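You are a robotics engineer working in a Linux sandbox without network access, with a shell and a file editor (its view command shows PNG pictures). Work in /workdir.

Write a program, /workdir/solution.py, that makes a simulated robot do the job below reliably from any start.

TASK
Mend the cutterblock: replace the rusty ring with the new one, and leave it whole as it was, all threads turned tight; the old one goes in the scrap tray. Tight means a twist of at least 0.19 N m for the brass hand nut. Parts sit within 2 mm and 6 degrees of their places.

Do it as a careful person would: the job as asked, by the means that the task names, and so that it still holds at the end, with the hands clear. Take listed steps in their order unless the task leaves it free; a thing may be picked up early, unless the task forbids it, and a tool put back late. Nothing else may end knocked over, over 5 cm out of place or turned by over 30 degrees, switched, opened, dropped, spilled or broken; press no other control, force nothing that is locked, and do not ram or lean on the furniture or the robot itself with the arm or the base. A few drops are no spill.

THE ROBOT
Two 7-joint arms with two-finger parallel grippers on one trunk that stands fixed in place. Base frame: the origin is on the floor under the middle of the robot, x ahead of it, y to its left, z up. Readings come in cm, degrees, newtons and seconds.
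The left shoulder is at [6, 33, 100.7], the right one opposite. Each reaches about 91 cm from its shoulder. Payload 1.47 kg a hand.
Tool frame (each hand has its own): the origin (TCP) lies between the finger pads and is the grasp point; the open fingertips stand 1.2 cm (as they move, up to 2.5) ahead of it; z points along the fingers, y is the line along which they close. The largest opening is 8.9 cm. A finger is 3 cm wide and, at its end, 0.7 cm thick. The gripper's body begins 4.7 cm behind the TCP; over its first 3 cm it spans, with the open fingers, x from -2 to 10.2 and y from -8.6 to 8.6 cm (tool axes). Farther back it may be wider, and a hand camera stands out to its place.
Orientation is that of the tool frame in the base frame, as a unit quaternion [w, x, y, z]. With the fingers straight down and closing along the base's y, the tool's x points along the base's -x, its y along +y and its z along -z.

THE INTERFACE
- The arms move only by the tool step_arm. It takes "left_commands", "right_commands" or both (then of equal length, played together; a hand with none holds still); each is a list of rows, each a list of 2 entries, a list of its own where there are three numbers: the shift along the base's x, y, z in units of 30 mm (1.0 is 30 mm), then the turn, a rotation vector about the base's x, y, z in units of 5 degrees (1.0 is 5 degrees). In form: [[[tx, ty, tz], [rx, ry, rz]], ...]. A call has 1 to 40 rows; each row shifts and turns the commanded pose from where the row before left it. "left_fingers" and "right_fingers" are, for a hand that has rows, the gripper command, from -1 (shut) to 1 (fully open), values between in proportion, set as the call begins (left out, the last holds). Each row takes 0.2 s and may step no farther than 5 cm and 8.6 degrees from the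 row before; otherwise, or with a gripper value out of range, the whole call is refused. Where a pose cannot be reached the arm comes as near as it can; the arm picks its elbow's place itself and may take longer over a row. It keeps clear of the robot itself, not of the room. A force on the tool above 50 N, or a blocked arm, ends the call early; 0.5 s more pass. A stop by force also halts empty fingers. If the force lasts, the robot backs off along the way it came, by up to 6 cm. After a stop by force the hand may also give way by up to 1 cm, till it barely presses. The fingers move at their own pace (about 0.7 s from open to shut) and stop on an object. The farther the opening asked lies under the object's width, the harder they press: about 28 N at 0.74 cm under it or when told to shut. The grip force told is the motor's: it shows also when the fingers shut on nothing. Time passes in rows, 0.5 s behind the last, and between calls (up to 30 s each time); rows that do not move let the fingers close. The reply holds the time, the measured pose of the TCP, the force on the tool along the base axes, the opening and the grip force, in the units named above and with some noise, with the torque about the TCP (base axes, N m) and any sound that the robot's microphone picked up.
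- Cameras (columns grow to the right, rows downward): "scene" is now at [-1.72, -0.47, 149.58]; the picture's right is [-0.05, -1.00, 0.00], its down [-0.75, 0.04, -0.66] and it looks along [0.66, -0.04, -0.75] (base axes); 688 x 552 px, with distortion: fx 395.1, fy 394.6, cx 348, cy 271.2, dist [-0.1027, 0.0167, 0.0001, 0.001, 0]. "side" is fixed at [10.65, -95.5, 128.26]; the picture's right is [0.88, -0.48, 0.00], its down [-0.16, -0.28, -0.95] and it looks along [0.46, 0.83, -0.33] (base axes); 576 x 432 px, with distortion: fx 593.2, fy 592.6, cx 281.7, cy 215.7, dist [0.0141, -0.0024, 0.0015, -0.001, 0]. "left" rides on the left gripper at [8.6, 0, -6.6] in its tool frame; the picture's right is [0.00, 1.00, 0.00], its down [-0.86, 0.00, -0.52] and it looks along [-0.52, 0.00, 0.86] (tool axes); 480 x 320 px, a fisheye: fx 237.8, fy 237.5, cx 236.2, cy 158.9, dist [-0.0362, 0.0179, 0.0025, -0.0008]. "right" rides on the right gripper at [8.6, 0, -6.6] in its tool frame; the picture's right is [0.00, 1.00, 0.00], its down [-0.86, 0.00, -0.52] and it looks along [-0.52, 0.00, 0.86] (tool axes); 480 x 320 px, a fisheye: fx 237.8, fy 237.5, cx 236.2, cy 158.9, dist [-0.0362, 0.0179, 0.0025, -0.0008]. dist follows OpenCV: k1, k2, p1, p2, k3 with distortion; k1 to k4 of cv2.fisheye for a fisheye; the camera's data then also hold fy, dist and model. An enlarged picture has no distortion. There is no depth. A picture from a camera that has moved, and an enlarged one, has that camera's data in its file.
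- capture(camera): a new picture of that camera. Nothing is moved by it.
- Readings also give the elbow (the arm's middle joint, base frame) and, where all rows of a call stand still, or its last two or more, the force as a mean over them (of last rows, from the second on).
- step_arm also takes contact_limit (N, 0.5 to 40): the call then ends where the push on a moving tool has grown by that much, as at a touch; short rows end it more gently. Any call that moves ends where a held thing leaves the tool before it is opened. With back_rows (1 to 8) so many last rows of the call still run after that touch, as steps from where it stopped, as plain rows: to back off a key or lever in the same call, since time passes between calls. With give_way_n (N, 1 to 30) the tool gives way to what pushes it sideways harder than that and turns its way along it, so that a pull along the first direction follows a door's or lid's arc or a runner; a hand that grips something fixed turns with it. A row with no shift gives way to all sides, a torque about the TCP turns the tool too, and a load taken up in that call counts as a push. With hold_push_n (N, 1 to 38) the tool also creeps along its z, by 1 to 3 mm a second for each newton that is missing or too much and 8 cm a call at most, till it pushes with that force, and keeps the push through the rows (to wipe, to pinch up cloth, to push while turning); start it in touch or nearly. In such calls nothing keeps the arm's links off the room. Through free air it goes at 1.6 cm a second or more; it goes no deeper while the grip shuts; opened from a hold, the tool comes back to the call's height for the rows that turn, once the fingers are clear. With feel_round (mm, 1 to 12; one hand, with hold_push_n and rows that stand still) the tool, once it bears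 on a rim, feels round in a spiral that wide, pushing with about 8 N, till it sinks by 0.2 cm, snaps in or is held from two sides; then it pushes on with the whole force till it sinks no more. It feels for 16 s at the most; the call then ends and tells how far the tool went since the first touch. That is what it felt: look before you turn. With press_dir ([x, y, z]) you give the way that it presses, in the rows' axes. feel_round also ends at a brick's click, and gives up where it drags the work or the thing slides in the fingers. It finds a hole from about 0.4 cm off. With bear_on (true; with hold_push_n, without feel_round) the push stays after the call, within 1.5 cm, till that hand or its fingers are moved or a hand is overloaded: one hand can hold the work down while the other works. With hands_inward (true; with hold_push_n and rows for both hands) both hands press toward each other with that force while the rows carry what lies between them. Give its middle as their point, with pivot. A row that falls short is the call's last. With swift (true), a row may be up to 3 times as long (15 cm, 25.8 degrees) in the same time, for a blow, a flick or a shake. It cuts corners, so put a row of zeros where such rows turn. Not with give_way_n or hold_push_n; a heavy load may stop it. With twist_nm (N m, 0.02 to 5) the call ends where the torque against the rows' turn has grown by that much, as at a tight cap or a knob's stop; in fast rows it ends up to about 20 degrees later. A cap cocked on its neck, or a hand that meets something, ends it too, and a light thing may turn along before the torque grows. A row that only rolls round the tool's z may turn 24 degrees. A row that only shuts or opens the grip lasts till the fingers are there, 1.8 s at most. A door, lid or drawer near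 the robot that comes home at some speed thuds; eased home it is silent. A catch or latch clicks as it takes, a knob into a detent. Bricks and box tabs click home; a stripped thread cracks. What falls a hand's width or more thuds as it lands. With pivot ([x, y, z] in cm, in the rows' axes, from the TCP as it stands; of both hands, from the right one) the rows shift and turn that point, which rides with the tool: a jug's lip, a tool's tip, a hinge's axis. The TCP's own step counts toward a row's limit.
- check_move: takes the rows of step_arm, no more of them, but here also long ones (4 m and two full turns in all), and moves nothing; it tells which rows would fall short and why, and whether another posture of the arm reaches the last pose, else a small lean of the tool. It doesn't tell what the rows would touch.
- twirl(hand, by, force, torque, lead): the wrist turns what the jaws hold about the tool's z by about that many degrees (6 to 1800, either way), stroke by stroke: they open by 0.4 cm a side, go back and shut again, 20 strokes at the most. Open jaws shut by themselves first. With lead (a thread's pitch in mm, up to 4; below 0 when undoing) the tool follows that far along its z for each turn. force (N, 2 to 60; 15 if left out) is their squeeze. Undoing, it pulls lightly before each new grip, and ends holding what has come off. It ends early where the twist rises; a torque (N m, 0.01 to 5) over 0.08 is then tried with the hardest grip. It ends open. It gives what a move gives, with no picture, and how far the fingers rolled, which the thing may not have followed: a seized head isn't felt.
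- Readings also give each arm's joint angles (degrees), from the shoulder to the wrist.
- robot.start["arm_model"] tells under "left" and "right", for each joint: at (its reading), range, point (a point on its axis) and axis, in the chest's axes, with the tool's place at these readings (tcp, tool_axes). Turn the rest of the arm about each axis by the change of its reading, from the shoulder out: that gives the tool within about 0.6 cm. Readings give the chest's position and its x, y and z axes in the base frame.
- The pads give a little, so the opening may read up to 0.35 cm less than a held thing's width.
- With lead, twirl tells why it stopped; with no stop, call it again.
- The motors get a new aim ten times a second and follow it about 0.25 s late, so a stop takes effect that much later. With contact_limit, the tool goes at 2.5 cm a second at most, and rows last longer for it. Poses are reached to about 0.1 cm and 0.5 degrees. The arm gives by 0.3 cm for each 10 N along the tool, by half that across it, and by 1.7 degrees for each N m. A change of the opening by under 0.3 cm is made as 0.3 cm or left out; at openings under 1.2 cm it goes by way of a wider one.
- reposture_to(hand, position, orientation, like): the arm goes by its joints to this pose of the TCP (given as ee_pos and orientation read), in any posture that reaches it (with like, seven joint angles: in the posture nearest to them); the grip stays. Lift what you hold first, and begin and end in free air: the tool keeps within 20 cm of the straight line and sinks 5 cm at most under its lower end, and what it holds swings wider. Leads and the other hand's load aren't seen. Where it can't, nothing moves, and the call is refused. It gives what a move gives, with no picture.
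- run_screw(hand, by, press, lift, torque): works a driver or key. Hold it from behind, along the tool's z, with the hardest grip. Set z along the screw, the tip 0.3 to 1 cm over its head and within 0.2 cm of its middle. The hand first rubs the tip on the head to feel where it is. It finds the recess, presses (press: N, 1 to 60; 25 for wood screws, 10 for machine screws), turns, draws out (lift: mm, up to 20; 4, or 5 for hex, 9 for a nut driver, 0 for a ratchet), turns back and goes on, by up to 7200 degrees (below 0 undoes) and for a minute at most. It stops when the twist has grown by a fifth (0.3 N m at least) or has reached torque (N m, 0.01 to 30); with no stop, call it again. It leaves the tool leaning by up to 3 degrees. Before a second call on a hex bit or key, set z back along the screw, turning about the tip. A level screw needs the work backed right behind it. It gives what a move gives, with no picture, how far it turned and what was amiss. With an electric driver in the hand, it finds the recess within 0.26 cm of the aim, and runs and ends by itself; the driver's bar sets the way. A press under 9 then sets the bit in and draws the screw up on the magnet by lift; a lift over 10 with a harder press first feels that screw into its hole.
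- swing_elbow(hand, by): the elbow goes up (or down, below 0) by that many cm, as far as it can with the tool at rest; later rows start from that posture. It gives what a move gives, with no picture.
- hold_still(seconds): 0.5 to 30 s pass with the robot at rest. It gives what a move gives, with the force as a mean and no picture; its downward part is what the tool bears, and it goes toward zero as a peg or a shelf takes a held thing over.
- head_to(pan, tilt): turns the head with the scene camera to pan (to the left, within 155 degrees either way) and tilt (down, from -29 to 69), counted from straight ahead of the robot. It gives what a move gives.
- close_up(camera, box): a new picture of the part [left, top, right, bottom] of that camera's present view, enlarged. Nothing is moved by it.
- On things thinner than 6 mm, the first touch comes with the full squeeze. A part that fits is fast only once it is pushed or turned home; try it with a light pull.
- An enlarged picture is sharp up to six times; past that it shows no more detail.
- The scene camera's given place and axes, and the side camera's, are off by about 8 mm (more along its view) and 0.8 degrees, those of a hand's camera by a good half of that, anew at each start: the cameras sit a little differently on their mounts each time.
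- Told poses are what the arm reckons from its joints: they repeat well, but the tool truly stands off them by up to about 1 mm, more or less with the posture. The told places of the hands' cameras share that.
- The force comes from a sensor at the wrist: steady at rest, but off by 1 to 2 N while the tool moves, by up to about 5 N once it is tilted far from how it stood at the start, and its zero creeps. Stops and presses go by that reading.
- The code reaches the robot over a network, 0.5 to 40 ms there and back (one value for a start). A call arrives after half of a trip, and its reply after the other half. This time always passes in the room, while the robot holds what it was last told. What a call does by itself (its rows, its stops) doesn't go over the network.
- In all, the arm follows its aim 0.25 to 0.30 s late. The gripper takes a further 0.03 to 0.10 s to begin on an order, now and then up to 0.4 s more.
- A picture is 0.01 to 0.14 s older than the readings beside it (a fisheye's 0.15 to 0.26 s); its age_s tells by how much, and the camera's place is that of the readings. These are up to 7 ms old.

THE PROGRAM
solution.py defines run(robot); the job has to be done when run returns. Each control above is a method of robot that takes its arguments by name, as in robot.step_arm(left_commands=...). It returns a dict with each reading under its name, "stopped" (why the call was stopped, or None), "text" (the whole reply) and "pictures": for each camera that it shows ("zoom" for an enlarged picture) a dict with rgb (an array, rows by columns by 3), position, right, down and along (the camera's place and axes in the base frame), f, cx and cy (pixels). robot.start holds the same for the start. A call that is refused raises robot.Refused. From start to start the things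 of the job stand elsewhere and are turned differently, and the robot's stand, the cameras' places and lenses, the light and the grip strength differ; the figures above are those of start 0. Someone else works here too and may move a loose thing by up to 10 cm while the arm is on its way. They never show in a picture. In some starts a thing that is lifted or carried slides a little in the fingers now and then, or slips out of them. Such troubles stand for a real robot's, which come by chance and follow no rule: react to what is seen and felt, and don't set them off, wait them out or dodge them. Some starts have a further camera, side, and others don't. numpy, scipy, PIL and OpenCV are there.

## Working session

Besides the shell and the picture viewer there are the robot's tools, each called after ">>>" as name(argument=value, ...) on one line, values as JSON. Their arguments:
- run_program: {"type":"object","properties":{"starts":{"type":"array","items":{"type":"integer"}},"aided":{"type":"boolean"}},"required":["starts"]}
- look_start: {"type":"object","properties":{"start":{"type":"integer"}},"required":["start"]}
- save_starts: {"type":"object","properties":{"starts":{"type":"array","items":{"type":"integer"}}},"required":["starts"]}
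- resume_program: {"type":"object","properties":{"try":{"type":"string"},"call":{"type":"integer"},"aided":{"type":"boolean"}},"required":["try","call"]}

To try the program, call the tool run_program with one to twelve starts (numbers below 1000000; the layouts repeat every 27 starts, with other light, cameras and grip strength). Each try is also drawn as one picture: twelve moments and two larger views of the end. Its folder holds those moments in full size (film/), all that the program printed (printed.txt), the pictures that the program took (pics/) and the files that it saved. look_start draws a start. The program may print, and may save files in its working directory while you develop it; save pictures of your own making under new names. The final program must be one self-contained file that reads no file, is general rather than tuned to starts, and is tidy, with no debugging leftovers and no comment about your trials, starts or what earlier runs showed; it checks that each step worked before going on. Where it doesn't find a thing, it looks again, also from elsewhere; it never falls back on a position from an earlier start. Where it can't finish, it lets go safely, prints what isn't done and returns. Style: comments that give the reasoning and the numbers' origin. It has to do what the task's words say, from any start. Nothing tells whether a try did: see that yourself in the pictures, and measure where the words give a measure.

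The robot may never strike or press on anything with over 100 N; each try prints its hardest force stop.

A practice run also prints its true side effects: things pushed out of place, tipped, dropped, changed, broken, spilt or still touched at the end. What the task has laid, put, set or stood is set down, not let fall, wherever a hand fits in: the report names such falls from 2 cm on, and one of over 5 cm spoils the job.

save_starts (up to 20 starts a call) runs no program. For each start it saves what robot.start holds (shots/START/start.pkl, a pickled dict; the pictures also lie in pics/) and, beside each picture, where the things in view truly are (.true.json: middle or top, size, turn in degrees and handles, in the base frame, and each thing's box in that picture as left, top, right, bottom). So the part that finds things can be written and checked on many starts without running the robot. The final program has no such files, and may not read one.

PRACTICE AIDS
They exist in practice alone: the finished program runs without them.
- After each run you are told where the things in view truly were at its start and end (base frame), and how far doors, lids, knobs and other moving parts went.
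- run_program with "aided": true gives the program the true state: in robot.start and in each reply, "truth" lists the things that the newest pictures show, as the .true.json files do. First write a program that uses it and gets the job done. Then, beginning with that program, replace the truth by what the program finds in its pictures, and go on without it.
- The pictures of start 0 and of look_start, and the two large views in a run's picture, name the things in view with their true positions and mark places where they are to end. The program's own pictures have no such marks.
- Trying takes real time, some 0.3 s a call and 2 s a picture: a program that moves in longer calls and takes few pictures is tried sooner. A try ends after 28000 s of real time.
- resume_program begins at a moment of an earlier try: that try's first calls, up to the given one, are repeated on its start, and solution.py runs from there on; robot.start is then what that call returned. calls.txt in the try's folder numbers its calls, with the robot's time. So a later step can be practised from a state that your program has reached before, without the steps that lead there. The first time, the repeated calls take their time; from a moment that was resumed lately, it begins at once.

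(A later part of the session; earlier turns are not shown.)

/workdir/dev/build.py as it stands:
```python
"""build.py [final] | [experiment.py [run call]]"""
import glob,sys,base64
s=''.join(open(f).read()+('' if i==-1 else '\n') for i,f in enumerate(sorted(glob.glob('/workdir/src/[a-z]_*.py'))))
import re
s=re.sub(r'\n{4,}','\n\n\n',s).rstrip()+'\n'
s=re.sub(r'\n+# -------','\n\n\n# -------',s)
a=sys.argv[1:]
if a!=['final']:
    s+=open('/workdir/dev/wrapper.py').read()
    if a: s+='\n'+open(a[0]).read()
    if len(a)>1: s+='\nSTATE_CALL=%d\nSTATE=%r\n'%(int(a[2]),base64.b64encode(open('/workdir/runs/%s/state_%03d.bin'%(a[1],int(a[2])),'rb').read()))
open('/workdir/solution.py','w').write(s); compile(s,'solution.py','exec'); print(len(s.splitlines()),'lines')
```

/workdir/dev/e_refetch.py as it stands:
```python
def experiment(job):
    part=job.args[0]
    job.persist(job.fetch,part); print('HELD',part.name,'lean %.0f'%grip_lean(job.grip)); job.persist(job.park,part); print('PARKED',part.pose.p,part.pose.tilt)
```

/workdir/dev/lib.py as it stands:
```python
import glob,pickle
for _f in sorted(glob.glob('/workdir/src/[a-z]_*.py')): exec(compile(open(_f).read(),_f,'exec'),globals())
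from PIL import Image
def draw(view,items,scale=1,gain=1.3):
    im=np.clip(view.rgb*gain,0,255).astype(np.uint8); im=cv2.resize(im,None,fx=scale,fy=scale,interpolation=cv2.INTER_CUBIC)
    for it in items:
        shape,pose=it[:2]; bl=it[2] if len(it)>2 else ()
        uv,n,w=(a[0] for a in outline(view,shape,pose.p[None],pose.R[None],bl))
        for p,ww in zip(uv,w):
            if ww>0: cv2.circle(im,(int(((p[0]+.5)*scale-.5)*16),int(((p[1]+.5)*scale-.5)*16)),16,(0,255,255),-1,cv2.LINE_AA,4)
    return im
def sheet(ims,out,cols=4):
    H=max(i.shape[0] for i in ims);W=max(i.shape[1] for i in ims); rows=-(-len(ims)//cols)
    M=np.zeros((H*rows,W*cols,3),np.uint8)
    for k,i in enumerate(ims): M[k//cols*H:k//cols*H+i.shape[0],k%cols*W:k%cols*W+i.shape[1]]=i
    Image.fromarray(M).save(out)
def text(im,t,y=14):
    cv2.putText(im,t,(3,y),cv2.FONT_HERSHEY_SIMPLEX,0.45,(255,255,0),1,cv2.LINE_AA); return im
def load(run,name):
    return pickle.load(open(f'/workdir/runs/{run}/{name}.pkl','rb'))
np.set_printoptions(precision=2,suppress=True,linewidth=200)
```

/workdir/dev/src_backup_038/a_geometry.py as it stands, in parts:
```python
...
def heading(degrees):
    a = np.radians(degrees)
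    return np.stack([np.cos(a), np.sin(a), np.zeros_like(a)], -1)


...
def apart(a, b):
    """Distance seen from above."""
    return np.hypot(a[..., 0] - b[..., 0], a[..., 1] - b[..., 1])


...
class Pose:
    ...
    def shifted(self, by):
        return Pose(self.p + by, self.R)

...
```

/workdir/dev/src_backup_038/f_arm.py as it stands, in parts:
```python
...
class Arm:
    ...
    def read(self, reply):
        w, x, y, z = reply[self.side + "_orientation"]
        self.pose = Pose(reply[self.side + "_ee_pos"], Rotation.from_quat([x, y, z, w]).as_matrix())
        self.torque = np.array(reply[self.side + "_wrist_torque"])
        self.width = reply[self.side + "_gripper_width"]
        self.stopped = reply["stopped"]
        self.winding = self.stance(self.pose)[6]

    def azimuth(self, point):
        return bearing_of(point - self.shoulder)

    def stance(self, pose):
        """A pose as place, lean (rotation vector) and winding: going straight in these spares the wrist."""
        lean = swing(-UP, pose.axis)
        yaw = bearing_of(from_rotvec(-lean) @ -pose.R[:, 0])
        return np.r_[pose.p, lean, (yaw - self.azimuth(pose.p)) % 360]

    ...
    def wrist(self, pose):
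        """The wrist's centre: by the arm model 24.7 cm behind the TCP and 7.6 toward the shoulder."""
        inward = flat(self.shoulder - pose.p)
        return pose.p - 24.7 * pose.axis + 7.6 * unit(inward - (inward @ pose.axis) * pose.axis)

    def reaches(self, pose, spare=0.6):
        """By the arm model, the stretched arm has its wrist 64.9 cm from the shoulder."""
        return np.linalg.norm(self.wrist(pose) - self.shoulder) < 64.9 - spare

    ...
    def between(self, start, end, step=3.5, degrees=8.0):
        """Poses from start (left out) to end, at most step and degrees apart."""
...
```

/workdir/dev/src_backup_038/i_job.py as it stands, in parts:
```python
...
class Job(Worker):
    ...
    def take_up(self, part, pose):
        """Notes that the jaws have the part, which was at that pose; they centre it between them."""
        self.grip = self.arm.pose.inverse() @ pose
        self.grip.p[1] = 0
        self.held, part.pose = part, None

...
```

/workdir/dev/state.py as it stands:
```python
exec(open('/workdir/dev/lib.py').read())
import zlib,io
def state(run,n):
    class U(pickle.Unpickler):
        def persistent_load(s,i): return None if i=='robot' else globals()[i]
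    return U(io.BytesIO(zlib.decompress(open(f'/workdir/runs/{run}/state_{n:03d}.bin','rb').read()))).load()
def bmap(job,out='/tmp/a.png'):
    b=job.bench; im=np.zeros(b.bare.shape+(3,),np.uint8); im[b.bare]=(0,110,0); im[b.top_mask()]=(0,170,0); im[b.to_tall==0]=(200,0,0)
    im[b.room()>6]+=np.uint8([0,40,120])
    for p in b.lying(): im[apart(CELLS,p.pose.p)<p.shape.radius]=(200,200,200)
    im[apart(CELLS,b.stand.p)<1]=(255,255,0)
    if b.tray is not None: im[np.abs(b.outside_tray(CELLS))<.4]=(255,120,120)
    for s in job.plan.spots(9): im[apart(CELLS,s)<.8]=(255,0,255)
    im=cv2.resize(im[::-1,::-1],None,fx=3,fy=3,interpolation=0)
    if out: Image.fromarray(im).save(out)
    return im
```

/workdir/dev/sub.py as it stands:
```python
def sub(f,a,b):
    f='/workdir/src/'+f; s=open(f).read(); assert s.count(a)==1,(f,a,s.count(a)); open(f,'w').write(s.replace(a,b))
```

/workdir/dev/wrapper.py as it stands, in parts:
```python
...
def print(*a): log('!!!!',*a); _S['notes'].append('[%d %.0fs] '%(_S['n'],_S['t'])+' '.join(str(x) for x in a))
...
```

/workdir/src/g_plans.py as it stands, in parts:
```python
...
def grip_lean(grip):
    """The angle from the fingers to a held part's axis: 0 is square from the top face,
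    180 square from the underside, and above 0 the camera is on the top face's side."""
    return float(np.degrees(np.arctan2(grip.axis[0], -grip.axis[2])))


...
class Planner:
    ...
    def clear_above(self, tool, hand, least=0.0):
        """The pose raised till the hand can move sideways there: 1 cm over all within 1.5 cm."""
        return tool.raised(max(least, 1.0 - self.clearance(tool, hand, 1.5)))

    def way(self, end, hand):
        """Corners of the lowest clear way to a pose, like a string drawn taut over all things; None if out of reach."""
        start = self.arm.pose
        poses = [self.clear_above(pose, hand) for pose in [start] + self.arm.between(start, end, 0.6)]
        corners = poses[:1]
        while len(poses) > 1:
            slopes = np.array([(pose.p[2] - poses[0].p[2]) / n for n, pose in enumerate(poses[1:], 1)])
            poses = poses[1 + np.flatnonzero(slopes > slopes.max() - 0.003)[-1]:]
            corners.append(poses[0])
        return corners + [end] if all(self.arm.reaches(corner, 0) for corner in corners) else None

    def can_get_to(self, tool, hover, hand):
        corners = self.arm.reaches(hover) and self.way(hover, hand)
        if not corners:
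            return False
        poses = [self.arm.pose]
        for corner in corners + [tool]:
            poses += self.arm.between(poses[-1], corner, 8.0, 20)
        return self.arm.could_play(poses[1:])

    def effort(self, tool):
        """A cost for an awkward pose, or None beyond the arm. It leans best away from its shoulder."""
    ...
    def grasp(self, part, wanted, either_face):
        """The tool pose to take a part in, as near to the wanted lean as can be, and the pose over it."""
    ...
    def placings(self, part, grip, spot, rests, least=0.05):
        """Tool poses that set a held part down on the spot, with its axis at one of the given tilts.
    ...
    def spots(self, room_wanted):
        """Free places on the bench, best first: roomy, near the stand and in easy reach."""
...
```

```bash
cd /workdir && head -30 runs/041_start129/log.txt | cut -c1-220; ls runs/041_start129/*.bin; cat > /tmp/why3.py <<'E'
exec(open('/workdir/dev/state.py').read())
job=state('038_start129',295); b=job.bench; plan=job.plan; arm=job.arm; arm.could_play=lambda p:True
part=job.args[0]
tool,hover=plan.grasp(part,0,False)
arm.pose=tool; arm.width=4.6; job.take_up(part,part.pose)
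hand=job.hand()
arm.pose=plan.clear_above(tool,hand,1.5); arm.winding=arm.stance(arm.pose)[6]
print('stance',arm.stance(arm.pose),'lean',grip_lean(job.grip), 'wrist dist',np.linalg.norm(arm.wrist(arm.pose)-arm.shoulder))
for spot in plan.spots(15)[:3]:
    for t in islice(plan.placings(part,job.grip,spot,[0],0.05),2):
        hov=plan.clear_above(t,hand,6)
        print(spot,arm.stance(hov),plan.way(hov,hand) is not None)
        ps=[plan.clear_above(p,hand) for p in [arm.pose]+arm.between(arm.pose,hov,0.6)]
        print('   z',np.round([p.p[2] for p in ps[::3]],0)); print('   r',np.round([np.linalg.norm(arm.wrist(p)-arm.shoulder) for p in ps[::3]],0))
E
python3 /tmp/why3.py
```

```text
== state 296
PICK bearing 0 False (cpu 1)
   #298 510s 24 {'left_fingers': 0.34} [82.77, 5.72, 80.59] F [-0.1, -0.8, -0.3] T [0.07, -0.05, 0.09] w 6.0 J [29, 67, -15, 51, -11, 33, 45] 
   #300 close_up left [189. 171. 289. 272.]
      fit inspect bearing q 0.98 [83.1   5.7  74.71] yaw -0.2 tilt 179.4 | err [-0.1   0.    0.01] yaw 0.0 true tilt 0 guide bearing (1.4s)
   #302 514s 3  [83.16, 5.68, 80.61] F [-0.3, -0.7, -0.3] T [0.07, -0.09, 0.09] w 6.0 J [24, 69, -5, 45, -9, 37, 29] 
   #303 516s 9 {'contact_limit': 6} [83.19, 5.7, 77.13] F [-0.5, -0.8, -0.1] T [0.08, -0.09, 0.09] w 6.0 J [23, 73, -6, 43, -9, 35, 29] 
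   #304 518s 1 {'left_fingers': -1.0} [83.18, 5.69, 77.12] F [-0.7, -0.8, -0.2] T [0.09, -0.12, 0.09] w 4.67 J [23, 73, -6, 43, -9, 35, 29] 
   #305 519s 3 {'contact_limit': 12} [83.14, 5.75, 78.52] F [-0.4, -0.4, -1.5] T [0.03, -0.09, 0.06] w 4.67 J [23, 71, -6, 44, -9, 36, 29] 
   #307 close_up left [180. 175. 298. 293.]
      fit measure_grip bearing q 0.97 [83.1   5.79 76.19] yaw -0.2 tilt 0.3 | err [-0.1   0.09 -0.01] yaw 0.0 true tilt 0 guide bearing (0.8s)
SET_DOWN (0, 30, 60, 70, 90, 180) (cpu 4)
!!!! Trying again: there is no place for the bearing
BACK_OFF (cpu 17)
   #308 534s 1 {'contact_limit': 12} [83.17, 5.74, 78.59] F [-0.3, -0.5, -1.4] T [0.04, -0.09, 0.07] w 4.67 J [23, 71, -6, 44, -9, 36, 29] 
   #310 close_up left [179. 173. 299. 293.]
      fit measure_grip bearing q 0.97 [83.1   5.79 76.18] yaw -0.2 tilt 0.4 | err [-0.1   0.09 -0.02] yaw 0.0 true tilt 0 guide bearing (1.2s)
SET_DOWN (0, 30, 60, 70, 90, 180) (cpu 18)
!!!! Trying again: there is no place for the bearing
BACK_OFF (cpu 32)
   #311 550s 1 {'contact_limit': 12} [83.17, 5.74, 78.59] F [-0.3, -0.5, -1.5] T [0.04, -0.1, 0.07] w 4.67 J [23, 71, -6, 44, -9, 36, 29] 
   #313 close_up left [179. 174. 298. 293.]
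      fit measure_grip bearing q 0.97 [83.1   5.79 76.18] yaw -0.2 tilt 0.4 | err [-0.1   0.09 -0.02] yaw -0.0 true tilt 0 guide bearing (1.1s)
SET_DOWN (0, 30, 60, 70, 90, 180) (cpu 33)
!!!! Trying again: there is no place for the bearing
BACK_OFF (cpu 44)
   #314 565s 1 {'contact_limit': 12} [83.17, 5.74, 78.59] F [-0.3, -0.4, -1.7] T [0.03, -0.1, 0.07] w 4.67 J [23, 71, -6, 44, -9, 36, 29] 
   #316 close_up left [179. 174. 298. 293.]
      fit measure_grip bearing q 0.97 [83.1   5.79 76.19] yaw -0.3 tilt 0.5 | err [-0.1   0.09 -0.01] yaw -0.0 true tilt 0 guide bearing (1.1s)
SET_DOWN (0, 30, 60, 70, 90, 180) (cpu 45)
runs/041_start129/state_296.bin
stance [ 82.84   5.69  78.59   5.64 -34.54   0.   208.85] lean 34.999999999964984 wrist dist 63.04707992644454
[63.5  56.   73.99] [ 63.41  55.88  83.09  27.51 -21.64   0.   210.07] True
   z [ 79.  99. 100.  99.  99.  99.  99.  84.  85.  87.  87.  90.  86.  86.  86.  84.  84.  81.  81.  81.  82.  82.  82.  82.  82.  82.  82.  83.  83.  83.  83.]
   r [63. 64. 63. 62. 61. 60. 59. 56. 55. 54. 54. 53. 52. 51. 50. 50. 49. 48. 48. 47. 47. 46. 46. 45. 45. 44. 44. 44. 44. 44. 43.]
[63.5  56.   73.99] [ 63.38  55.91  83.09  20.97 -28.02   0.   195.04] True
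   z [ 79.  99. 100.  99.  99.  99.  81.  84.  85.  86.  87.  87.  87.  87.  87.  85.  84.  81.  81.  81.  82.  82.  82.  82.  82.  82.  82.  83.  83.  83.  83.]
   r [63. 64. 63. 61. 60. 59. 56. 55. 54. 54. 53. 52. 51. 50. 49. 48. 48. 47. 46. 46. 45. 45. 44. 44. 43. 43. 43. 42. 42. 42. 42.]
[69.5  54.   73.99] [ 69.4   53.89  83.09  26.13 -23.28   0.   210.07] True
   z [ 79.  99. 100. 100. 100.  99.  99.  99.  84.  86.  86.  86.  86.  86.  86.  84.  81.  81.  81.  82.  82.  82.  82.  82.  82.  83.  83.  83.  83.]
   r [63. 64. 63. 62. 62. 61. 60. 59. 56. 55. 55. 54. 54. 53. 52. 52. 51. 51. 50. 50. 50. 49. 49. 49. 49. 48. 48. 48. 48.]
[69.5  54.   73.99] [ 69.37  53.92  83.09  19.22 -29.25   0.   195.03] True
   z [ 79.  99. 100. 100. 100.  99.  99.  99.  84.  86.  86.  86.  86.  86.  84.  84.  82.  81.  81.  82.  82.  82.  82.  82.  82.  83.  83.  83.  83.]
   r [63. 64. 63. 62. 61. 60. 59. 58. 55. 55. 54. 53. 52. 52. 51. 51. 50. 50. 49. 49. 48. 48. 48. 47. 47. 47. 47. 47. 47.]
[59.   52.   73.99] [ 58.9   51.88  83.09  26.7  -22.63   0.   210.08] True
   z [79. 99. 99. 99. 99. 80. 84. 84. 87. 90. 90. 92. 92. 90. 90. 88. 87. 84. 81. 82. 82. 82. 82. 82. 82. 82. 83. 83. 83. 83.]
   r [63. 64. 62. 61. 60. 57. 56. 55. 54. 53. 52. 52. 51. 49. 48. 47. 46. 45. 45. 44. 43. 42. 42. 41. 40. 40. 39. 39. 38. 38.]
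[59.   52.   73.99] [ 58.87  51.91  83.09  19.94 -28.77   0.   195.04] True
   z [79. 99. 99. 99. 99. 80. 84. 84. 87. 90. 90. 92. 92. 90. 90. 88. 84. 81. 81. 82. 82. 82. 82. 82. 82. 82. 83. 83. 83. 83.]
   r [63. 63. 62. 61. 60. 57. 55. 54. 53. 52. 51. 51. 50. 48. 47. 46. 45. 44. 43. 42. 42. 41. 40. 39. 39. 38. 38. 37. 37. 36.]
```

```bash
cd /workdir && python3 - <<'E'
exec(open('/workdir/dev/sub.py').read())
sub('g_plans.py','''    def way(self, end, hand):
        """Corners of the lowest clear way to a pose, like a string drawn taut over all things; None if out of reach."""
        start = self.arm.pose
        poses =''','''    def taut(self, start, end, hand):
        """Corners of the lowest clear way between two poses, like a string drawn taut over all things."""
        poses =''')
sub('g_plans.py','''        return corners + [end] if all(self.arm.reaches(corner, 0) for corner in corners) else None
''','''        return corners + [end]

    def way(self, end, hand):
        """Corners of a clear way to a pose, or None. A stretched arm can't rise, so it may have to draw in first."""
        start = self.arm.pose
        corners = self.taut(start, end, hand)
        if not all(self.arm.reaches(corner, 0) for corner in corners[:-1]):
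            far = max(start, end, key=lambda pose: apart(pose.p, self.arm.shoulder))
            drawn_in = self.clear_above(far.shifted(-15 * heading(self.arm.azimuth(far.p))), hand)
            corners = self.taut(start, drawn_in, hand) + self.taut(drawn_in, end, hand)
        return corners if all(self.arm.reaches(corner, 0) for corner in corners[:-1]) else None
''')
E
python3 dev/build.py dev/e_refetch.py 038_start129 295
```

```text
2043 lines
```

>>> resume_program(try="038_start129", call=295, aided=true)

```text
start 129: the program ran to its end; ended at 573 s after 42 calls; force stops 0; side effects: none; picture: runs/042_start129/film.png
truly, at the start (base frame, cm): ring middle [69.5, 22.0, 77.1], turned -70.0 degrees; ring middle [69.5, 22.0, 78.5], turned -50.0 degrees; ring middle [69.5, 22.0, 79.9], turned -30.0 degrees; ring middle [69.5, 22.0, 81.3], turned -10.0 degrees; ring middle [55.7, -1.5, 74.9], turned -89.0 degrees; ring middle [69.5, 22.0, 84.1], turned 30.0 degrees; top collar middle [69.5, 22.0, 85.2], turned 50.0 degrees; guide bearing middle [69.5, 22.0, 86.5], turned -90.0 degrees; brass hand nut middle [69.5, 22.0, 88.1], turned -90.0 degrees; rusty ring middle [69.5, 22.0, 82.7], turned 10.0 degrees; scrap tray top [69.2, 0.2, 74.4], turned -17.0 degrees; setting stand middle [69.5, 22.0, 81.2], turned -90.0 degrees
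truly, at the end (base frame, cm): ring middle [69.5, 22.0, 77.1], turned -70.0 degrees; ring middle [69.5, 22.0, 78.5], turned -50.0 degrees; ring middle [69.5, 22.0, 79.9], turned -30.0 degrees; ring middle [69.5, 22.0, 81.3], turned -10.0 degrees; ring middle [55.7, -1.5, 74.9], turned -89.0 degrees; ring middle [69.5, 22.0, 84.1], turned 30.0 degrees; top collar middle [69.5, 22.0, 85.2], turned 50.0 degrees; guide bearing middle [56.1, 9.9, 74.7], turned -71.0 degrees; brass hand nut middle [61.6, 38.5, 74.8], turned 165.0 degrees; rusty ring middle [69.5, 22.0, 82.7], turned 10.0 degrees; scrap tray top [68.8, -0.8, 74.4], turned -11.0 degrees; scrap tray middle [68.8, -0.8, 75.2], turned -11.0 degrees; setting stand middle [69.5, 22.0, 81.2], turned -90.0 degrees; leaflet middle [96.4, 17.5, 87.3], turned -95.0 degrees; grooved post middle [58.5, -50.5, 82.3], turned -90.0 degrees; grooved post middle [58.5, -55.5, 82.3], turned 0.0 degrees
[327 557s] HELD bearing lean -0
[337 573s] PARKED [55.98  9.92 74.68] 0.23760974716692013
calls 337 robot 573 s real 57 s cpu 11 s
```

```bash
cd /workdir && python3 dev/build.py dev/e_drop2.py
```

```text
2067 lines
```

>>> run_program(starts=[134,135,136,137,138,139,140,141,142,143], aided=true)

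```text
start 134: the program ran to its end; ended at 757 s after 430 calls; force stops 0; side effects: sh nut was dropped, not set down; picture: runs/043_start134/film.png
truly, at the start (base frame, cm): ring middle [74.5, 22.0, 77.1], turned -70.0 degrees; ring middle [74.5, 22.0, 78.5], turned -50.0 degrees; ring middle [74.5, 22.0, 79.9], turned -30.0 degrees; ring middle [74.5, 22.0, 81.3], turned -10.0 degrees; ring middle [70.4, 5.0, 74.9], turned -15.0 degrees; ring middle [74.5, 22.0, 84.1], turned 30.0 degrees; top collar middle [74.5, 22.0, 85.2], turned 50.0 degrees; guide bearing middle [74.5, 22.0, 86.5], turned -90.0 degrees; brass hand nut middle [74.5, 22.0, 88.1], turned -90.0 degrees; rusty ring middle [74.5, 22.0, 82.7], turned 10.0 degrees; scrap tray top [71.0, -11.7, 74.4], turned -103.0 degrees
truly, at the end (base frame, cm): ring middle [74.5, 22.0, 77.1], turned -70.0 degrees; ring middle [74.5, 22.0, 78.5], turned -50.0 degrees; ring middle [74.5, 22.0, 79.9], turned -30.0 degrees; ring middle [74.5, 22.0, 81.3], turned -10.0 degrees; ring middle [70.4, 5.0, 74.9], turned -15.0 degrees; ring middle [74.5, 22.0, 84.1], turned 30.0 degrees; top collar middle [74.5, 22.0, 85.2], turned 50.0 degrees; guide bearing middle [74.5, 22.0, 86.5], turned -89.0 degrees; brass hand nut middle [113.0, 66.4, 76.1], turned 29.0 degrees; rusty ring middle [74.5, 22.0, 82.7], turned 10.0 degrees; scrap tray top [71.0, -11.7, 74.4], turned -103.0 degrees; setting stand middle [74.5, 22.0, 81.2], turned -90.0 degrees; grooved post middle [63.5, -50.5, 82.3], turned -90.0 degrees
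[108 173s] Trying again: the nut slipped out of the fingers
[186 318s] FOUND nut [16.82 23.33  1.1 ] tilt 0 calls 56
[270 465s] FOUND nut [ 0.75 24.69  0.6 ] tilt 180 calls 48
[428 748s] Stopped: the nut is nowhere to be seen on the bench
[430 757s] Not done: take the cutterblock apart; lay the rusty ring in the scrap tray; put the new ring and the other parts on; tighten the nut
calls 430 robot 757 s real 903 s cpu 188 s

start 135: the program ran to its end; ended at 319 s after 204 calls; force stops 0; side effects: none; picture: runs/043_start135/film.png
truly, at the start (base frame, cm): ring middle [69.5, 17.0, 77.1], turned -70.0 degrees; ring middle [69.5, 17.0, 78.5], turned -50.0 degrees; ring middle [69.5, 17.0, 79.9], turned -30.0 degrees; ring middle [69.5, 17.0, 81.3], turned -10.0 degrees; ring middle [60.5, 2.2, 74.9], turned 75.0 degrees; ring middle [69.5, 17.0, 84.1], turned 30.0 degrees; top collar middle [69.5, 17.0, 85.2], turned 50.0 degrees; guide bearing middle [69.5, 17.0, 86.5], turned -90.0 degrees; brass hand nut middle [69.5, 17.0, 88.1], turned -90.0 degrees; rusty ring middle [69.5, 17.0, 82.7], turned 10.0 degrees; scrap tray top [63.0, -11.3, 74.4], turned -111.0 degrees
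truly, at the end (base frame, cm): ring middle [69.5, 17.0, 77.1], turned -70.0 degrees; ring middle [69.5, 17.0, 78.5], turned -50.0 degrees; ring middle [69.5, 17.0, 79.9], turned -30.0 degrees; ring middle [69.5, 17.0, 81.3], turned -10.0 degrees; ring middle [60.5, 2.2, 74.9], turned 75.0 degrees; ring middle [69.5, 17.0, 84.1], turned 30.0 degrees; top collar middle [69.5, 17.0, 85.2], turned 50.0 degrees; guide bearing middle [69.5, 17.0, 86.5], turned -89.0 degrees; brass hand nut middle [74.5, 17.0, 76.4], turned 66.0 degrees; rusty ring middle [69.5, 17.0, 82.7], turned 10.0 degrees; scrap tray top [63.0, -11.3, 74.4], turned -111.0 degrees; setting stand middle [69.5, 17.0, 81.2], turned -90.0 degrees; grooved post middle [58.5, -55.5, 82.3], turned -90.0 degrees; grooved post middle [58.5, -60.5, 82.3], turned 0.0 degrees
[124 191s] FOUND nut [5.1  0.07 2.27] tilt 179 calls 10
[124 191s] Trying again: no way to take hold of the nut
[135 209s] Trying again: no way to take hold of the nut
[146 226s] Trying again: no way to take hold of the nut
[157 243s] Trying again: no way to take hold of the nut
[168 260s] Trying again: no way to take hold of the nut
[179 277s] Trying again: no way to take hold of the nut
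[190 294s] Trying again: no way to take hold of the nut
[201 311s] Trying again: no way to take hold of the nut
[202 315s] Stopped: the same step failed again and again
[204 319s] Not done: take the cutterblock apart; lay the rusty ring in the scrap tray; put the new ring and the other parts on; tighten the nut
calls 204 robot 319 s real 519 s cpu 83 s

start 136: the program ran to its end; ended at 425 s after 262 calls; force stops 0; side effects: none; picture: runs/043_start136/film.png
truly, at the start (base frame, cm): ring middle [69.5, 12.0, 77.1], turned -70.0 degrees; ring middle [69.5, 12.0, 78.5], turned -50.0 degrees; ring middle [69.5, 12.0, 79.9], turned -30.0 degrees; ring middle [69.5, 12.0, 81.3], turned -10.0 degrees; ring middle [57.1, 7.3, 74.9], turned 83.0 degrees; ring middle [69.5, 12.0, 84.1], turned 30.0 degrees; top collar middle [69.5, 12.0, 85.2], turned 50.0 degrees; guide bearing middle [69.5, 12.0, 86.5], turned -90.0 degrees; brass hand nut middle [69.5, 12.0, 88.1], turned -90.0 degrees; rusty ring middle [69.5, 12.0, 82.7], turned 10.0 degrees; scrap tray top [59.3, -9.2, 74.4], turned -118.0 degrees; setting stand middle [69.5, 12.0, 81.2], turned -90.0 degrees
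truly, at the end (base frame, cm): ring middle [69.5, 12.0, 77.1], turned -70.0 degrees; ring middle [69.5, 12.0, 78.5], turned -50.0 degrees; ring middle [69.5, 12.0, 79.9], turned -30.0 degrees; ring middle [69.5, 12.0, 81.3], turned -10.0 degrees; ring middle [57.1, 7.3, 74.9], turned 83.0 degrees; ring middle [69.5, 12.0, 84.1], turned 30.0 degrees; top collar middle [69.5, 12.0, 85.2], turned 50.0 degrees; guide bearing middle [69.5, 12.0, 86.5], turned -90.0 degrees; brass hand nut middle [102.3, 31.3, 74.8], turned -20.0 degrees; rusty ring middle [69.5, 12.0, 82.7], turned 10.0 degrees; scrap tray top [59.3, -9.2, 74.4], turned -118.0 degrees; grooved post middle [58.5, -60.5, 82.3], turned -90.0 degrees; setting stand middle [69.5, 12.0, 81.2], turned -90.0 degrees
[126 200s] FOUND nut [ 7.63 -8.74  1.1 ] tilt 0 calls 12
[217 372s] FOUND nut [32.7 19.2  1.1] tilt 0 calls 54
[217 372s] Trying again: no way to take hold of the nut
[223 379s] Trying again: no way to take hold of the nut
[229 385s] Trying again: no way to take hold of the nut
[235 392s] Trying again: no way to take hold of the nut
[241 398s] Trying again: no way to take hold of the nut
[247 405s] Trying again: no way to take hold of the nut
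[253 411s] Trying again: no way to take hold of the nut
[259 418s] Trying again: no way to take hold of the nut
[260 420s] Stopped: the same step failed again and again
[262 425s] Not done: take the cutterblock apart; lay the rusty ring in the scrap tray; put the new ring and the other parts on; tighten the nut
calls 262 robot 425 s real 578 s cpu 86 s

start 137: the program ran to its end; ended at 347 s after 195 calls; force stops 0; side effects: sh nut on the floor; picture: runs/043_start137/film.png
truly, at the start (base frame, cm): ring middle [69.5, 12.0, 77.1], turned -70.0 degrees; ring middle [69.5, 12.0, 78.5], turned -50.0 degrees; ring middle [69.5, 12.0, 79.9], turned -30.0 degrees; ring middle [69.5, 12.0, 81.3], turned -10.0 degrees; ring middle [55.3, 2.1, 74.9], turned -127.0 degrees; ring middle [69.5, 12.0, 84.1], turned 30.0 degrees; top collar middle [69.5, 12.0, 85.2], turned 50.0 degrees; guide bearing middle [69.5, 12.0, 86.5], turned -90.0 degrees; brass hand nut middle [69.5, 12.0, 88.1], turned -90.0 degrees; rusty ring middle [69.5, 12.0, 82.7], turned 10.0 degrees; scrap tray top [62.5, -14.2, 74.4], turned -127.0 degrees; scrap tray middle [62.5, -14.2, 75.2], turned -127.0 degrees
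truly, at the end (base frame, cm): ring middle [69.5, 12.0, 77.1], turned -70.0 degrees; ring middle [69.5, 12.0, 78.5], turned -50.0 degrees; ring middle [69.5, 12.0, 79.9], turned -30.0 degrees; ring middle [69.5, 12.0, 81.3], turned -10.0 degrees; ring middle [55.3, 2.1, 74.9], turned -127.0 degrees; ring middle [69.5, 12.0, 84.1], turned 30.0 degrees; top collar middle [69.5, 12.0, 85.2], turned 50.0 degrees; guide bearing middle [69.5, 12.0, 86.5], turned -90.0 degrees; brass hand nut middle [88.3, 95.3, 2.1], turned -176.0 degrees; rusty ring middle [69.5, 12.0, 82.7], turned 10.0 degrees; scrap tray top [62.5, -14.2, 74.4], turned -127.0 degrees; grooved post middle [58.5, -60.5, 82.3], turned -90.0 degrees; setting stand middle [69.5, 12.0, 81.2], turned -90.0 degrees
[193 339s] Stopped: the nut is nowhere to be seen on the bench
[195 347s] Not done: take the cutterblock apart; lay the rusty ring in the scrap tray; put the new ring and the other parts on; tighten the nut
calls 195 robot 347 s real 531 s cpu 86 s

start 138: the program ran to its end; ended at 875 s after 586 calls; force stops 0; side effects: sh collar was dropped, not set down; sh ring5 was dropped, not set down; sh bearing was dropped, not set down; picture: runs/043_start138/film.png
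truly, at the start (base frame, cm): ring middle [74.5, 27.0, 77.1], turned -70.0 degrees; ring middle [74.5, 27.0, 78.5], turned -50.0 degrees; ring middle [74.5, 27.0, 79.9], turned -30.0 degrees; ring middle [74.5, 27.0, 81.3], turned -10.0 degrees; ring middle [60.5, 10.8, 74.9], turned 100.0 degrees; ring middle [74.5, 27.0, 84.1], turned 30.0 degrees; top collar middle [74.5, 27.0, 85.2], turned 50.0 degrees; guide bearing middle [74.5, 27.0, 86.5], turned -90.0 degrees; brass hand nut middle [74.5, 27.0, 88.1], turned -90.0 degrees; rusty ring middle [74.5, 27.0, 82.7], turned 10.0 degrees; scrap tray top [77.3, -3.0, 74.4], turned -110.0 degrees
truly, at the end (base frame, cm): ring middle [74.5, 27.0, 77.1], turned -70.0 degrees; ring middle [74.5, 27.0, 78.5], turned -50.0 degrees; ring middle [74.5, 27.0, 79.9], turned -30.0 degrees; ring middle [74.5, 27.0, 81.3], turned -10.0 degrees; ring middle [60.5, 10.8, 74.9], turned 100.0 degrees; ring middle [59.1, 24.0, 74.9], turned -124.0 degrees; top collar middle [60.1, 35.5, 74.6], turned 111.0 degrees; guide bearing middle [64.0, 54.1, 74.7], turned 23.0 degrees; brass hand nut middle [66.1, 43.0, 74.8], turned 89.0 degrees; rusty ring middle [74.5, 27.0, 82.7], turned 10.0 degrees; scrap tray top [77.3, -3.0, 74.4], turned -110.0 degrees; setting stand middle [74.5, 27.0, 81.2], turned -90.0 degrees; grooved post middle [63.5, -45.5, 82.3], turned -90.0 degrees; grooved post middle [63.5, -50.5, 82.3], turned 0.0 degrees
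[108 167s] no drop there is no clear way for the hand
[109 168s] no drop there is no clear way for the hand
[121 183s] FOUND nut [-1.29 -0.88 14.88] tilt 34 calls 5
[184 283s] FOUND bearing [-1.4  -5.91  2.19] tilt 1 calls 10
[191 299s] Trying again: the fingers met something at the bearing
[200 309s] Trying again: the fingers met something at the bearing
[209 320s] Trying again: the fingers met something at the bearing
[236 364s] FOUND bearing [-14.86 -10.52   0.7 ] tilt 0 calls 10
[245 378s] no drop there is no clear way for the hand
[300 455s] FOUND collar [ -4.45 -13.56   0.6 ] tilt 180 calls 10
[370 560s] no drop there is no clear way for the hand
[387 583s] FOUND collar [  3.02 -17.25   0.6 ] tilt 0 calls 10
[474 706s] FOUND ring [-10.79   7.23   1.53] tilt 163 calls 10
[518 774s] FOUND ring [ 0.03  0.04 10.24] tilt 0 calls 3
[543 810s] FOUND ring [ 6.96 10.59  0.7 ] tilt 0 calls 10
[583 870s] Stopped: END
[586 875s] Not done: take the cutterblock apart; lay the rusty ring in the scrap tray; put the new ring and the other parts on; tighten the nut
calls 586 robot 875 s real 1004 s cpu 147 s

start 139: the program ran to its end; ended at 980 s after 536 calls; force stops 0; side effects: none; picture: runs/043_start139/film.png
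truly, at the start (base frame, cm): ring middle [69.5, 17.0, 77.1], turned -70.0 degrees; ring middle [69.5, 17.0, 78.5], turned -50.0 degrees; ring middle [69.5, 17.0, 79.9], turned -30.0 degrees; ring middle [69.5, 17.0, 81.3], turned -10.0 degrees; ring middle [58.2, 5.5, 74.9], turned 14.0 degrees; ring middle [69.5, 17.0, 84.1], turned 30.0 degrees; top collar middle [69.5, 17.0, 85.2], turned 50.0 degrees; guide bearing middle [69.5, 17.0, 86.5], turned -90.0 degrees; brass hand nut middle [69.5, 17.0, 88.1], turned -90.0 degrees; rusty ring middle [69.5, 17.0, 82.7], turned 10.0 degrees; scrap tray top [68.9, -12.8, 74.4], turned -98.0 degrees; scrap tray middle [68.9, -12.8, 75.2], turned -98.0 degrees; setting stand middle [69.5, 17.0, 81.2], turned -90.0 degrees
truly, at the end (base frame, cm): ring middle [69.5, 17.0, 77.1], turned -70.0 degrees; ring middle [69.5, 17.0, 78.5], turned -50.0 degrees; ring middle [69.5, 17.0, 79.9], turned -30.0 degrees; ring middle [69.5, 17.0, 81.3], turned -10.0 degrees; ring middle [58.2, 5.5, 74.9], turned 14.0 degrees; ring middle [69.5, 17.0, 84.1], turned 30.0 degrees; top collar middle [69.5, 17.0, 85.2], turned 50.0 degrees; guide bearing middle [69.5, 17.0, 86.5], turned -90.0 degrees; brass hand nut middle [81.4, 18.8, 75.5], turned -129.0 degrees; rusty ring middle [69.5, 17.0, 82.7], turned 10.0 degrees; scrap tray top [68.9, -12.8, 74.4], turned -98.0 degrees; setting stand middle [69.5, 17.0, 81.2], turned -90.0 degrees; grooved post middle [58.5, -55.5, 82.3], turned -90.0 degrees; grooved post middle [58.5, -60.5, 82.3], turned 0.0 degrees
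[127 200s] FOUND nut [8.55 7.21 0.6 ] tilt 180 calls 12
[225 344s] FOUND nut [11.55  1.9   1.62] tilt 27 calls 10
[225 344s] Trying again: no way to take hold of the nut
[284 465s] Trying again: no way to take hold of the nut
[295 487s] Trying again: no way to take hold of the nut
[354 607s] Trying again: no way to take hold of the nut
[365 626s] Trying again: no way to take hold of the nut
[426 751s] Trying again: no way to take hold of the nut
[463 826s] Trying again: no way to take hold of the nut
[534 971s] Stopped: the nut is nowhere to be seen on the bench
[536 980s] Not done: take the cutterblock apart; lay the rusty ring in the scrap tray; put the new ring and the other parts on; tighten the nut
calls 536 robot 980 s real 1130 s cpu 262 s

start 140: the program ran to its end; ended at 980 s after 604 calls; force stops 0; side effects: sh nut was dropped, not set down; sh bearing was dropped, not set down; picture: runs/043_start140/film.png
truly, at the start (base frame, cm): ring middle [69.5, 17.0, 77.1], turned -70.0 degrees; ring middle [69.5, 17.0, 78.5], turned -50.0 degrees; ring middle [69.5, 17.0, 79.9], turned -30.0 degrees; ring middle [69.5, 17.0, 81.3], turned -10.0 degrees; ring middle [58.4, 2.9, 74.9], turned -33.0 degrees; ring middle [69.5, 17.0, 84.1], turned 30.0 degrees; top collar middle [69.5, 17.0, 85.2], turned 50.0 degrees; guide bearing middle [69.5, 17.0, 86.5], turned -90.0 degrees; brass hand nut middle [69.5, 17.0, 88.1], turned -90.0 degrees; rusty ring middle [69.5, 17.0, 82.7], turned 10.0 degrees; scrap tray top [70.4, -2.2, 74.4], turned -100.0 degrees
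truly, at the end (base frame, cm): ring middle [69.5, 17.0, 77.1], turned -70.0 degrees; ring middle [69.5, 17.0, 78.5], turned -50.0 degrees; ring middle [69.5, 17.0, 79.9], turned -30.0 degrees; ring middle [69.5, 17.0, 81.3], turned -10.0 degrees; ring middle [58.4, 2.9, 74.9], turned -33.0 degrees; ring middle [69.5, 17.0, 84.1], turned 30.0 degrees; top collar middle [69.5, 17.0, 85.2], turned 50.0 degrees; guide bearing middle [65.2, 13.1, 76.3], turned -12.0 degrees; brass hand nut middle [67.1, 35.0, 74.8], turned -63.0 degrees; rusty ring middle [69.5, 17.0, 82.7], turned 10.0 degrees; scrap tray top [70.4, -2.2, 74.4], turned -100.0 degrees; setting stand middle [69.5, 17.0, 81.2], turned -90.0 degrees; grooved post middle [58.5, -55.5, 82.3], turned -90.0 degrees; grooved post middle [58.5, -60.5, 82.3], turned 0.0 degrees
[137 216s] FOUND nut [ 0.65 -7.11  1.86] tilt 138 calls 23
[303 497s] FOUND nut [-0.62 27.16  1.1 ] tilt 0 calls 68
[328 532s] FOUND nut [9.81 1.39 1.1 ] tilt 0 calls 10
[397 620s] no drop the bearing slipped out of the fingers
[404 628s] FOUND bearing [-12.92  12.9    0.7 ] tilt 0 calls 5
[468 792s] FOUND bearing [  1.07 -15.27   2.74] tilt 90 calls 49
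[529 890s] FOUND bearing [-4.32 -3.8   2.17] tilt 1 calls 10
[536 900s] Trying again: the fingers met something at the bearing
[545 910s] Trying again: the fingers met something at the bearing
[554 920s] Trying again: the fingers met something at the bearing
[563 930s] Trying again: the fingers met something at the bearing
[572 940s] Trying again: the fingers met something at the bearing
[581 950s] Trying again: the fingers met something at the bearing
[590 960s] Trying again: the fingers met something at the bearing
[599 970s] Trying again: the fingers met something at the bearing
[601 972s] Stopped: the same step failed again and again
[604 980s] Not done: take the cutterblock apart; lay the rusty ring in the scrap tray; put the new ring and the other parts on; tighten the nut
calls 604 robot 980 s real 1221 s cpu 268 s

start 141: the program ran to its end; ended at 360 s after 203 calls; force stops 0; side effects: sh nut on the floor; picture: runs/043_start141/film.png
truly, at the start (base frame, cm): ring middle [69.5, 12.0, 77.1], turned -70.0 degrees; ring middle [69.5, 12.0, 78.5], turned -50.0 degrees; ring middle [69.5, 12.0, 79.9], turned -30.0 degrees; ring middle [69.5, 12.0, 81.3], turned -10.0 degrees; ring middle [55.5, 3.3, 74.9], turned 155.0 degrees; ring middle [69.5, 12.0, 84.1], turned 30.0 degrees; top collar middle [69.5, 12.0, 85.2], turned 50.0 degrees; guide bearing middle [69.5, 12.0, 86.5], turned -90.0 degrees; brass hand nut middle [69.5, 12.0, 88.1], turned -90.0 degrees; rusty ring middle [69.5, 12.0, 82.7], turned 10.0 degrees; scrap tray top [65.8, -20.8, 74.4], turned -79.0 degrees; scrap tray middle [65.8, -20.8, 75.2], turned -79.0 degrees
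truly, at the end (base frame, cm): ring middle [69.5, 12.0, 77.1], turned -70.0 degrees; ring middle [69.5, 12.0, 78.5], turned -50.0 degrees; ring middle [69.5, 12.0, 79.9], turned -30.0 degrees; ring middle [69.5, 12.0, 81.3], turned -10.0 degrees; ring middle [55.5, 3.3, 74.9], turned 155.0 degrees; ring middle [69.5, 12.0, 84.1], turned 30.0 degrees; top collar middle [69.5, 12.0, 85.2], turned 50.0 degrees; guide bearing middle [69.5, 12.0, 86.5], turned -90.0 degrees; brass hand nut middle [-60.8, 73.9, 2.1], turned -22.0 degrees; rusty ring middle [69.5, 12.0, 82.7], turned 10.0 degrees; scrap tray top [65.8, -20.8, 74.4], turned -79.0 degrees; grooved post middle [58.5, -60.5, 82.3], turned -90.0 degrees; setting stand middle [69.5, 12.0, 81.2], turned -90.0 degrees
[201 352s] Stopped: the nut is nowhere to be seen on the bench
[203 360s] Not done: take the cutterblock apart; lay the rusty ring in the scrap tray; put the new ring and the other parts on; tighten the nut
calls 203 robot 360 s real 559 s cpu 98 s

start 142: the program ran to its end; ended at 747 s after 418 calls; force stops 0; side effects: none; picture: runs/043_start142/film.png
truly, at the start (base frame, cm): ring middle [69.5, 22.0, 77.1], turned -70.0 degrees; ring middle [69.5, 22.0, 78.5], turned -50.0 degrees; ring middle [69.5, 22.0, 79.9], turned -30.0 degrees; ring middle [69.5, 22.0, 81.3], turned -10.0 degrees; ring middle [61.0, 5.2, 74.9], turned -21.0 degrees; ring middle [69.5, 22.0, 84.1], turned 30.0 degrees; top collar middle [69.5, 22.0, 85.2], turned 50.0 degrees; guide bearing middle [69.5, 22.0, 86.5], turned -90.0 degrees; brass hand nut middle [69.5, 22.0, 88.1], turned -90.0 degrees; rusty ring middle [69.5, 22.0, 82.7], turned 10.0 degrees; scrap tray top [65.2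, -8.7, 74.4], turned -112.0 degrees; setting stand middle [69.5, 22.0, 81.2], turned -90.0 degrees
truly, at the end (base frame, cm): ring middle [69.5, 22.0, 77.1], turned -70.0 degrees; ring middle [69.5, 22.0, 78.5], turned -50.0 degrees; ring middle [69.5, 22.0, 79.9], turned -30.0 degrees; ring middle [69.5, 22.0, 81.3], turned -10.0 degrees; ring middle [61.0, 5.2, 74.9], turned -21.0 degrees; ring middle [69.5, 22.0, 84.1], turned 30.0 degrees; top collar middle [69.5, 22.0, 85.2], turned 50.0 degrees; guide bearing middle [69.5, 22.0, 86.5], turned -90.0 degrees; brass hand nut middle [71.8, 18.5, 77.7], turned -127.0 degrees; rusty ring middle [69.5, 22.0, 82.7], turned 10.0 degrees; scrap tray top [65.2, -8.7, 74.4], turned -112.0 degrees; setting stand middle [69.5, 22.0, 81.2], turned -90.0 degrees; grooved post middle [58.5, -50.5, 82.3], turned -90.0 degrees; grooved post middle [58.5, -55.5, 82.3], turned 0.0 degrees; grooved post middle [58.5, -60.5, 82.3], turned 90.0 degrees
[117 178s] FOUND nut [-0.01 -0.01 15.47] tilt 0 calls 3
[163 253s] FOUND nut [ 2.58 -3.59  3.83] tilt 90 calls 23
[163 253s] Trying again: no way to take hold of the nut
[199 323s] Trying again: no way to take hold of the nut
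[235 392s] Trying again: no way to take hold of the nut
[271 466s] Trying again: no way to take hold of the nut
[307 534s] Trying again: no way to take hold of the nut
[343 601s] Trying again: no way to take hold of the nut
[379 672s] Trying again: no way to take hold of the nut
[415 739s] Trying again: no way to take hold of the nut
[416 743s] Stopped: the same step failed again and again
[418 747s] Not done: take the cutterblock apart; lay the rusty ring in the scrap tray; put the new ring and the other parts on; tighten the nut
calls 418 robot 747 s real 984 s cpu 244 s

start 143: the program ran to its end; ended at 361 s after 201 calls; force stops 0; side effects: none; picture: runs/043_start143/film.png
truly, at the start (base frame, cm): ring middle [69.5, 17.0, 77.1], turned -70.0 degrees; ring middle [69.5, 17.0, 78.5], turned -50.0 degrees; ring middle [69.5, 17.0, 79.9], turned -30.0 degrees; ring middle [69.5, 17.0, 81.3], turned -10.0 degrees; ring middle [55.6, 7.3, 74.9], turned 27.0 degrees; ring middle [69.5, 17.0, 84.1], turned 30.0 degrees; top collar middle [69.5, 17.0, 85.2], turned 50.0 degrees; guide bearing middle [69.5, 17.0, 86.5], turned -90.0 degrees; brass hand nut middle [69.5, 17.0, 88.1], turned -90.0 degrees; rusty ring middle [69.5, 17.0, 82.7], turned 10.0 degrees; scrap tray top [70.4, -5.0, 74.4], turned -166.0 degrees
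truly, at the end (base frame, cm): ring middle [69.5, 17.0, 77.1], turned -70.0 degrees; ring middle [69.5, 17.0, 78.5], turned -50.0 degrees; ring middle [69.5, 17.0, 79.9], turned -30.0 degrees; ring middle [69.5, 17.0, 81.3], turned -10.0 degrees; ring middle [55.6, 7.3, 74.9], turned 27.0 degrees; ring middle [69.5, 17.0, 84.1], turned 30.0 degrees; top collar middle [69.5, 17.0, 85.2], turned 50.0 degrees; guide bearing middle [69.5, 17.0, 86.5], turned -90.0 degrees; brass hand nut middle [118.0, 18.7, 76.1], turned -156.0 degrees; rusty ring middle [69.5, 17.0, 82.7], turned 10.0 degrees; scrap tray top [70.4, -5.0, 74.4], turned -166.0 degrees; setting stand middle [69.5, 17.0, 81.2], turned -90.0 degrees; grooved post middle [58.5, -55.5, 82.3], turned -90.0 degrees; grooved post middle [58.5, -60.5, 82.3], turned 0.0 degrees
[199 354s] Stopped: the nut is nowhere to be seen on the bench
[201 361s] Not done: take the cutterblock apart; lay the rusty ring in the scrap tray; put the new ring and the other parts on; tighten the nut
calls 201 robot 361 s real 548 s cpu 94 s
```

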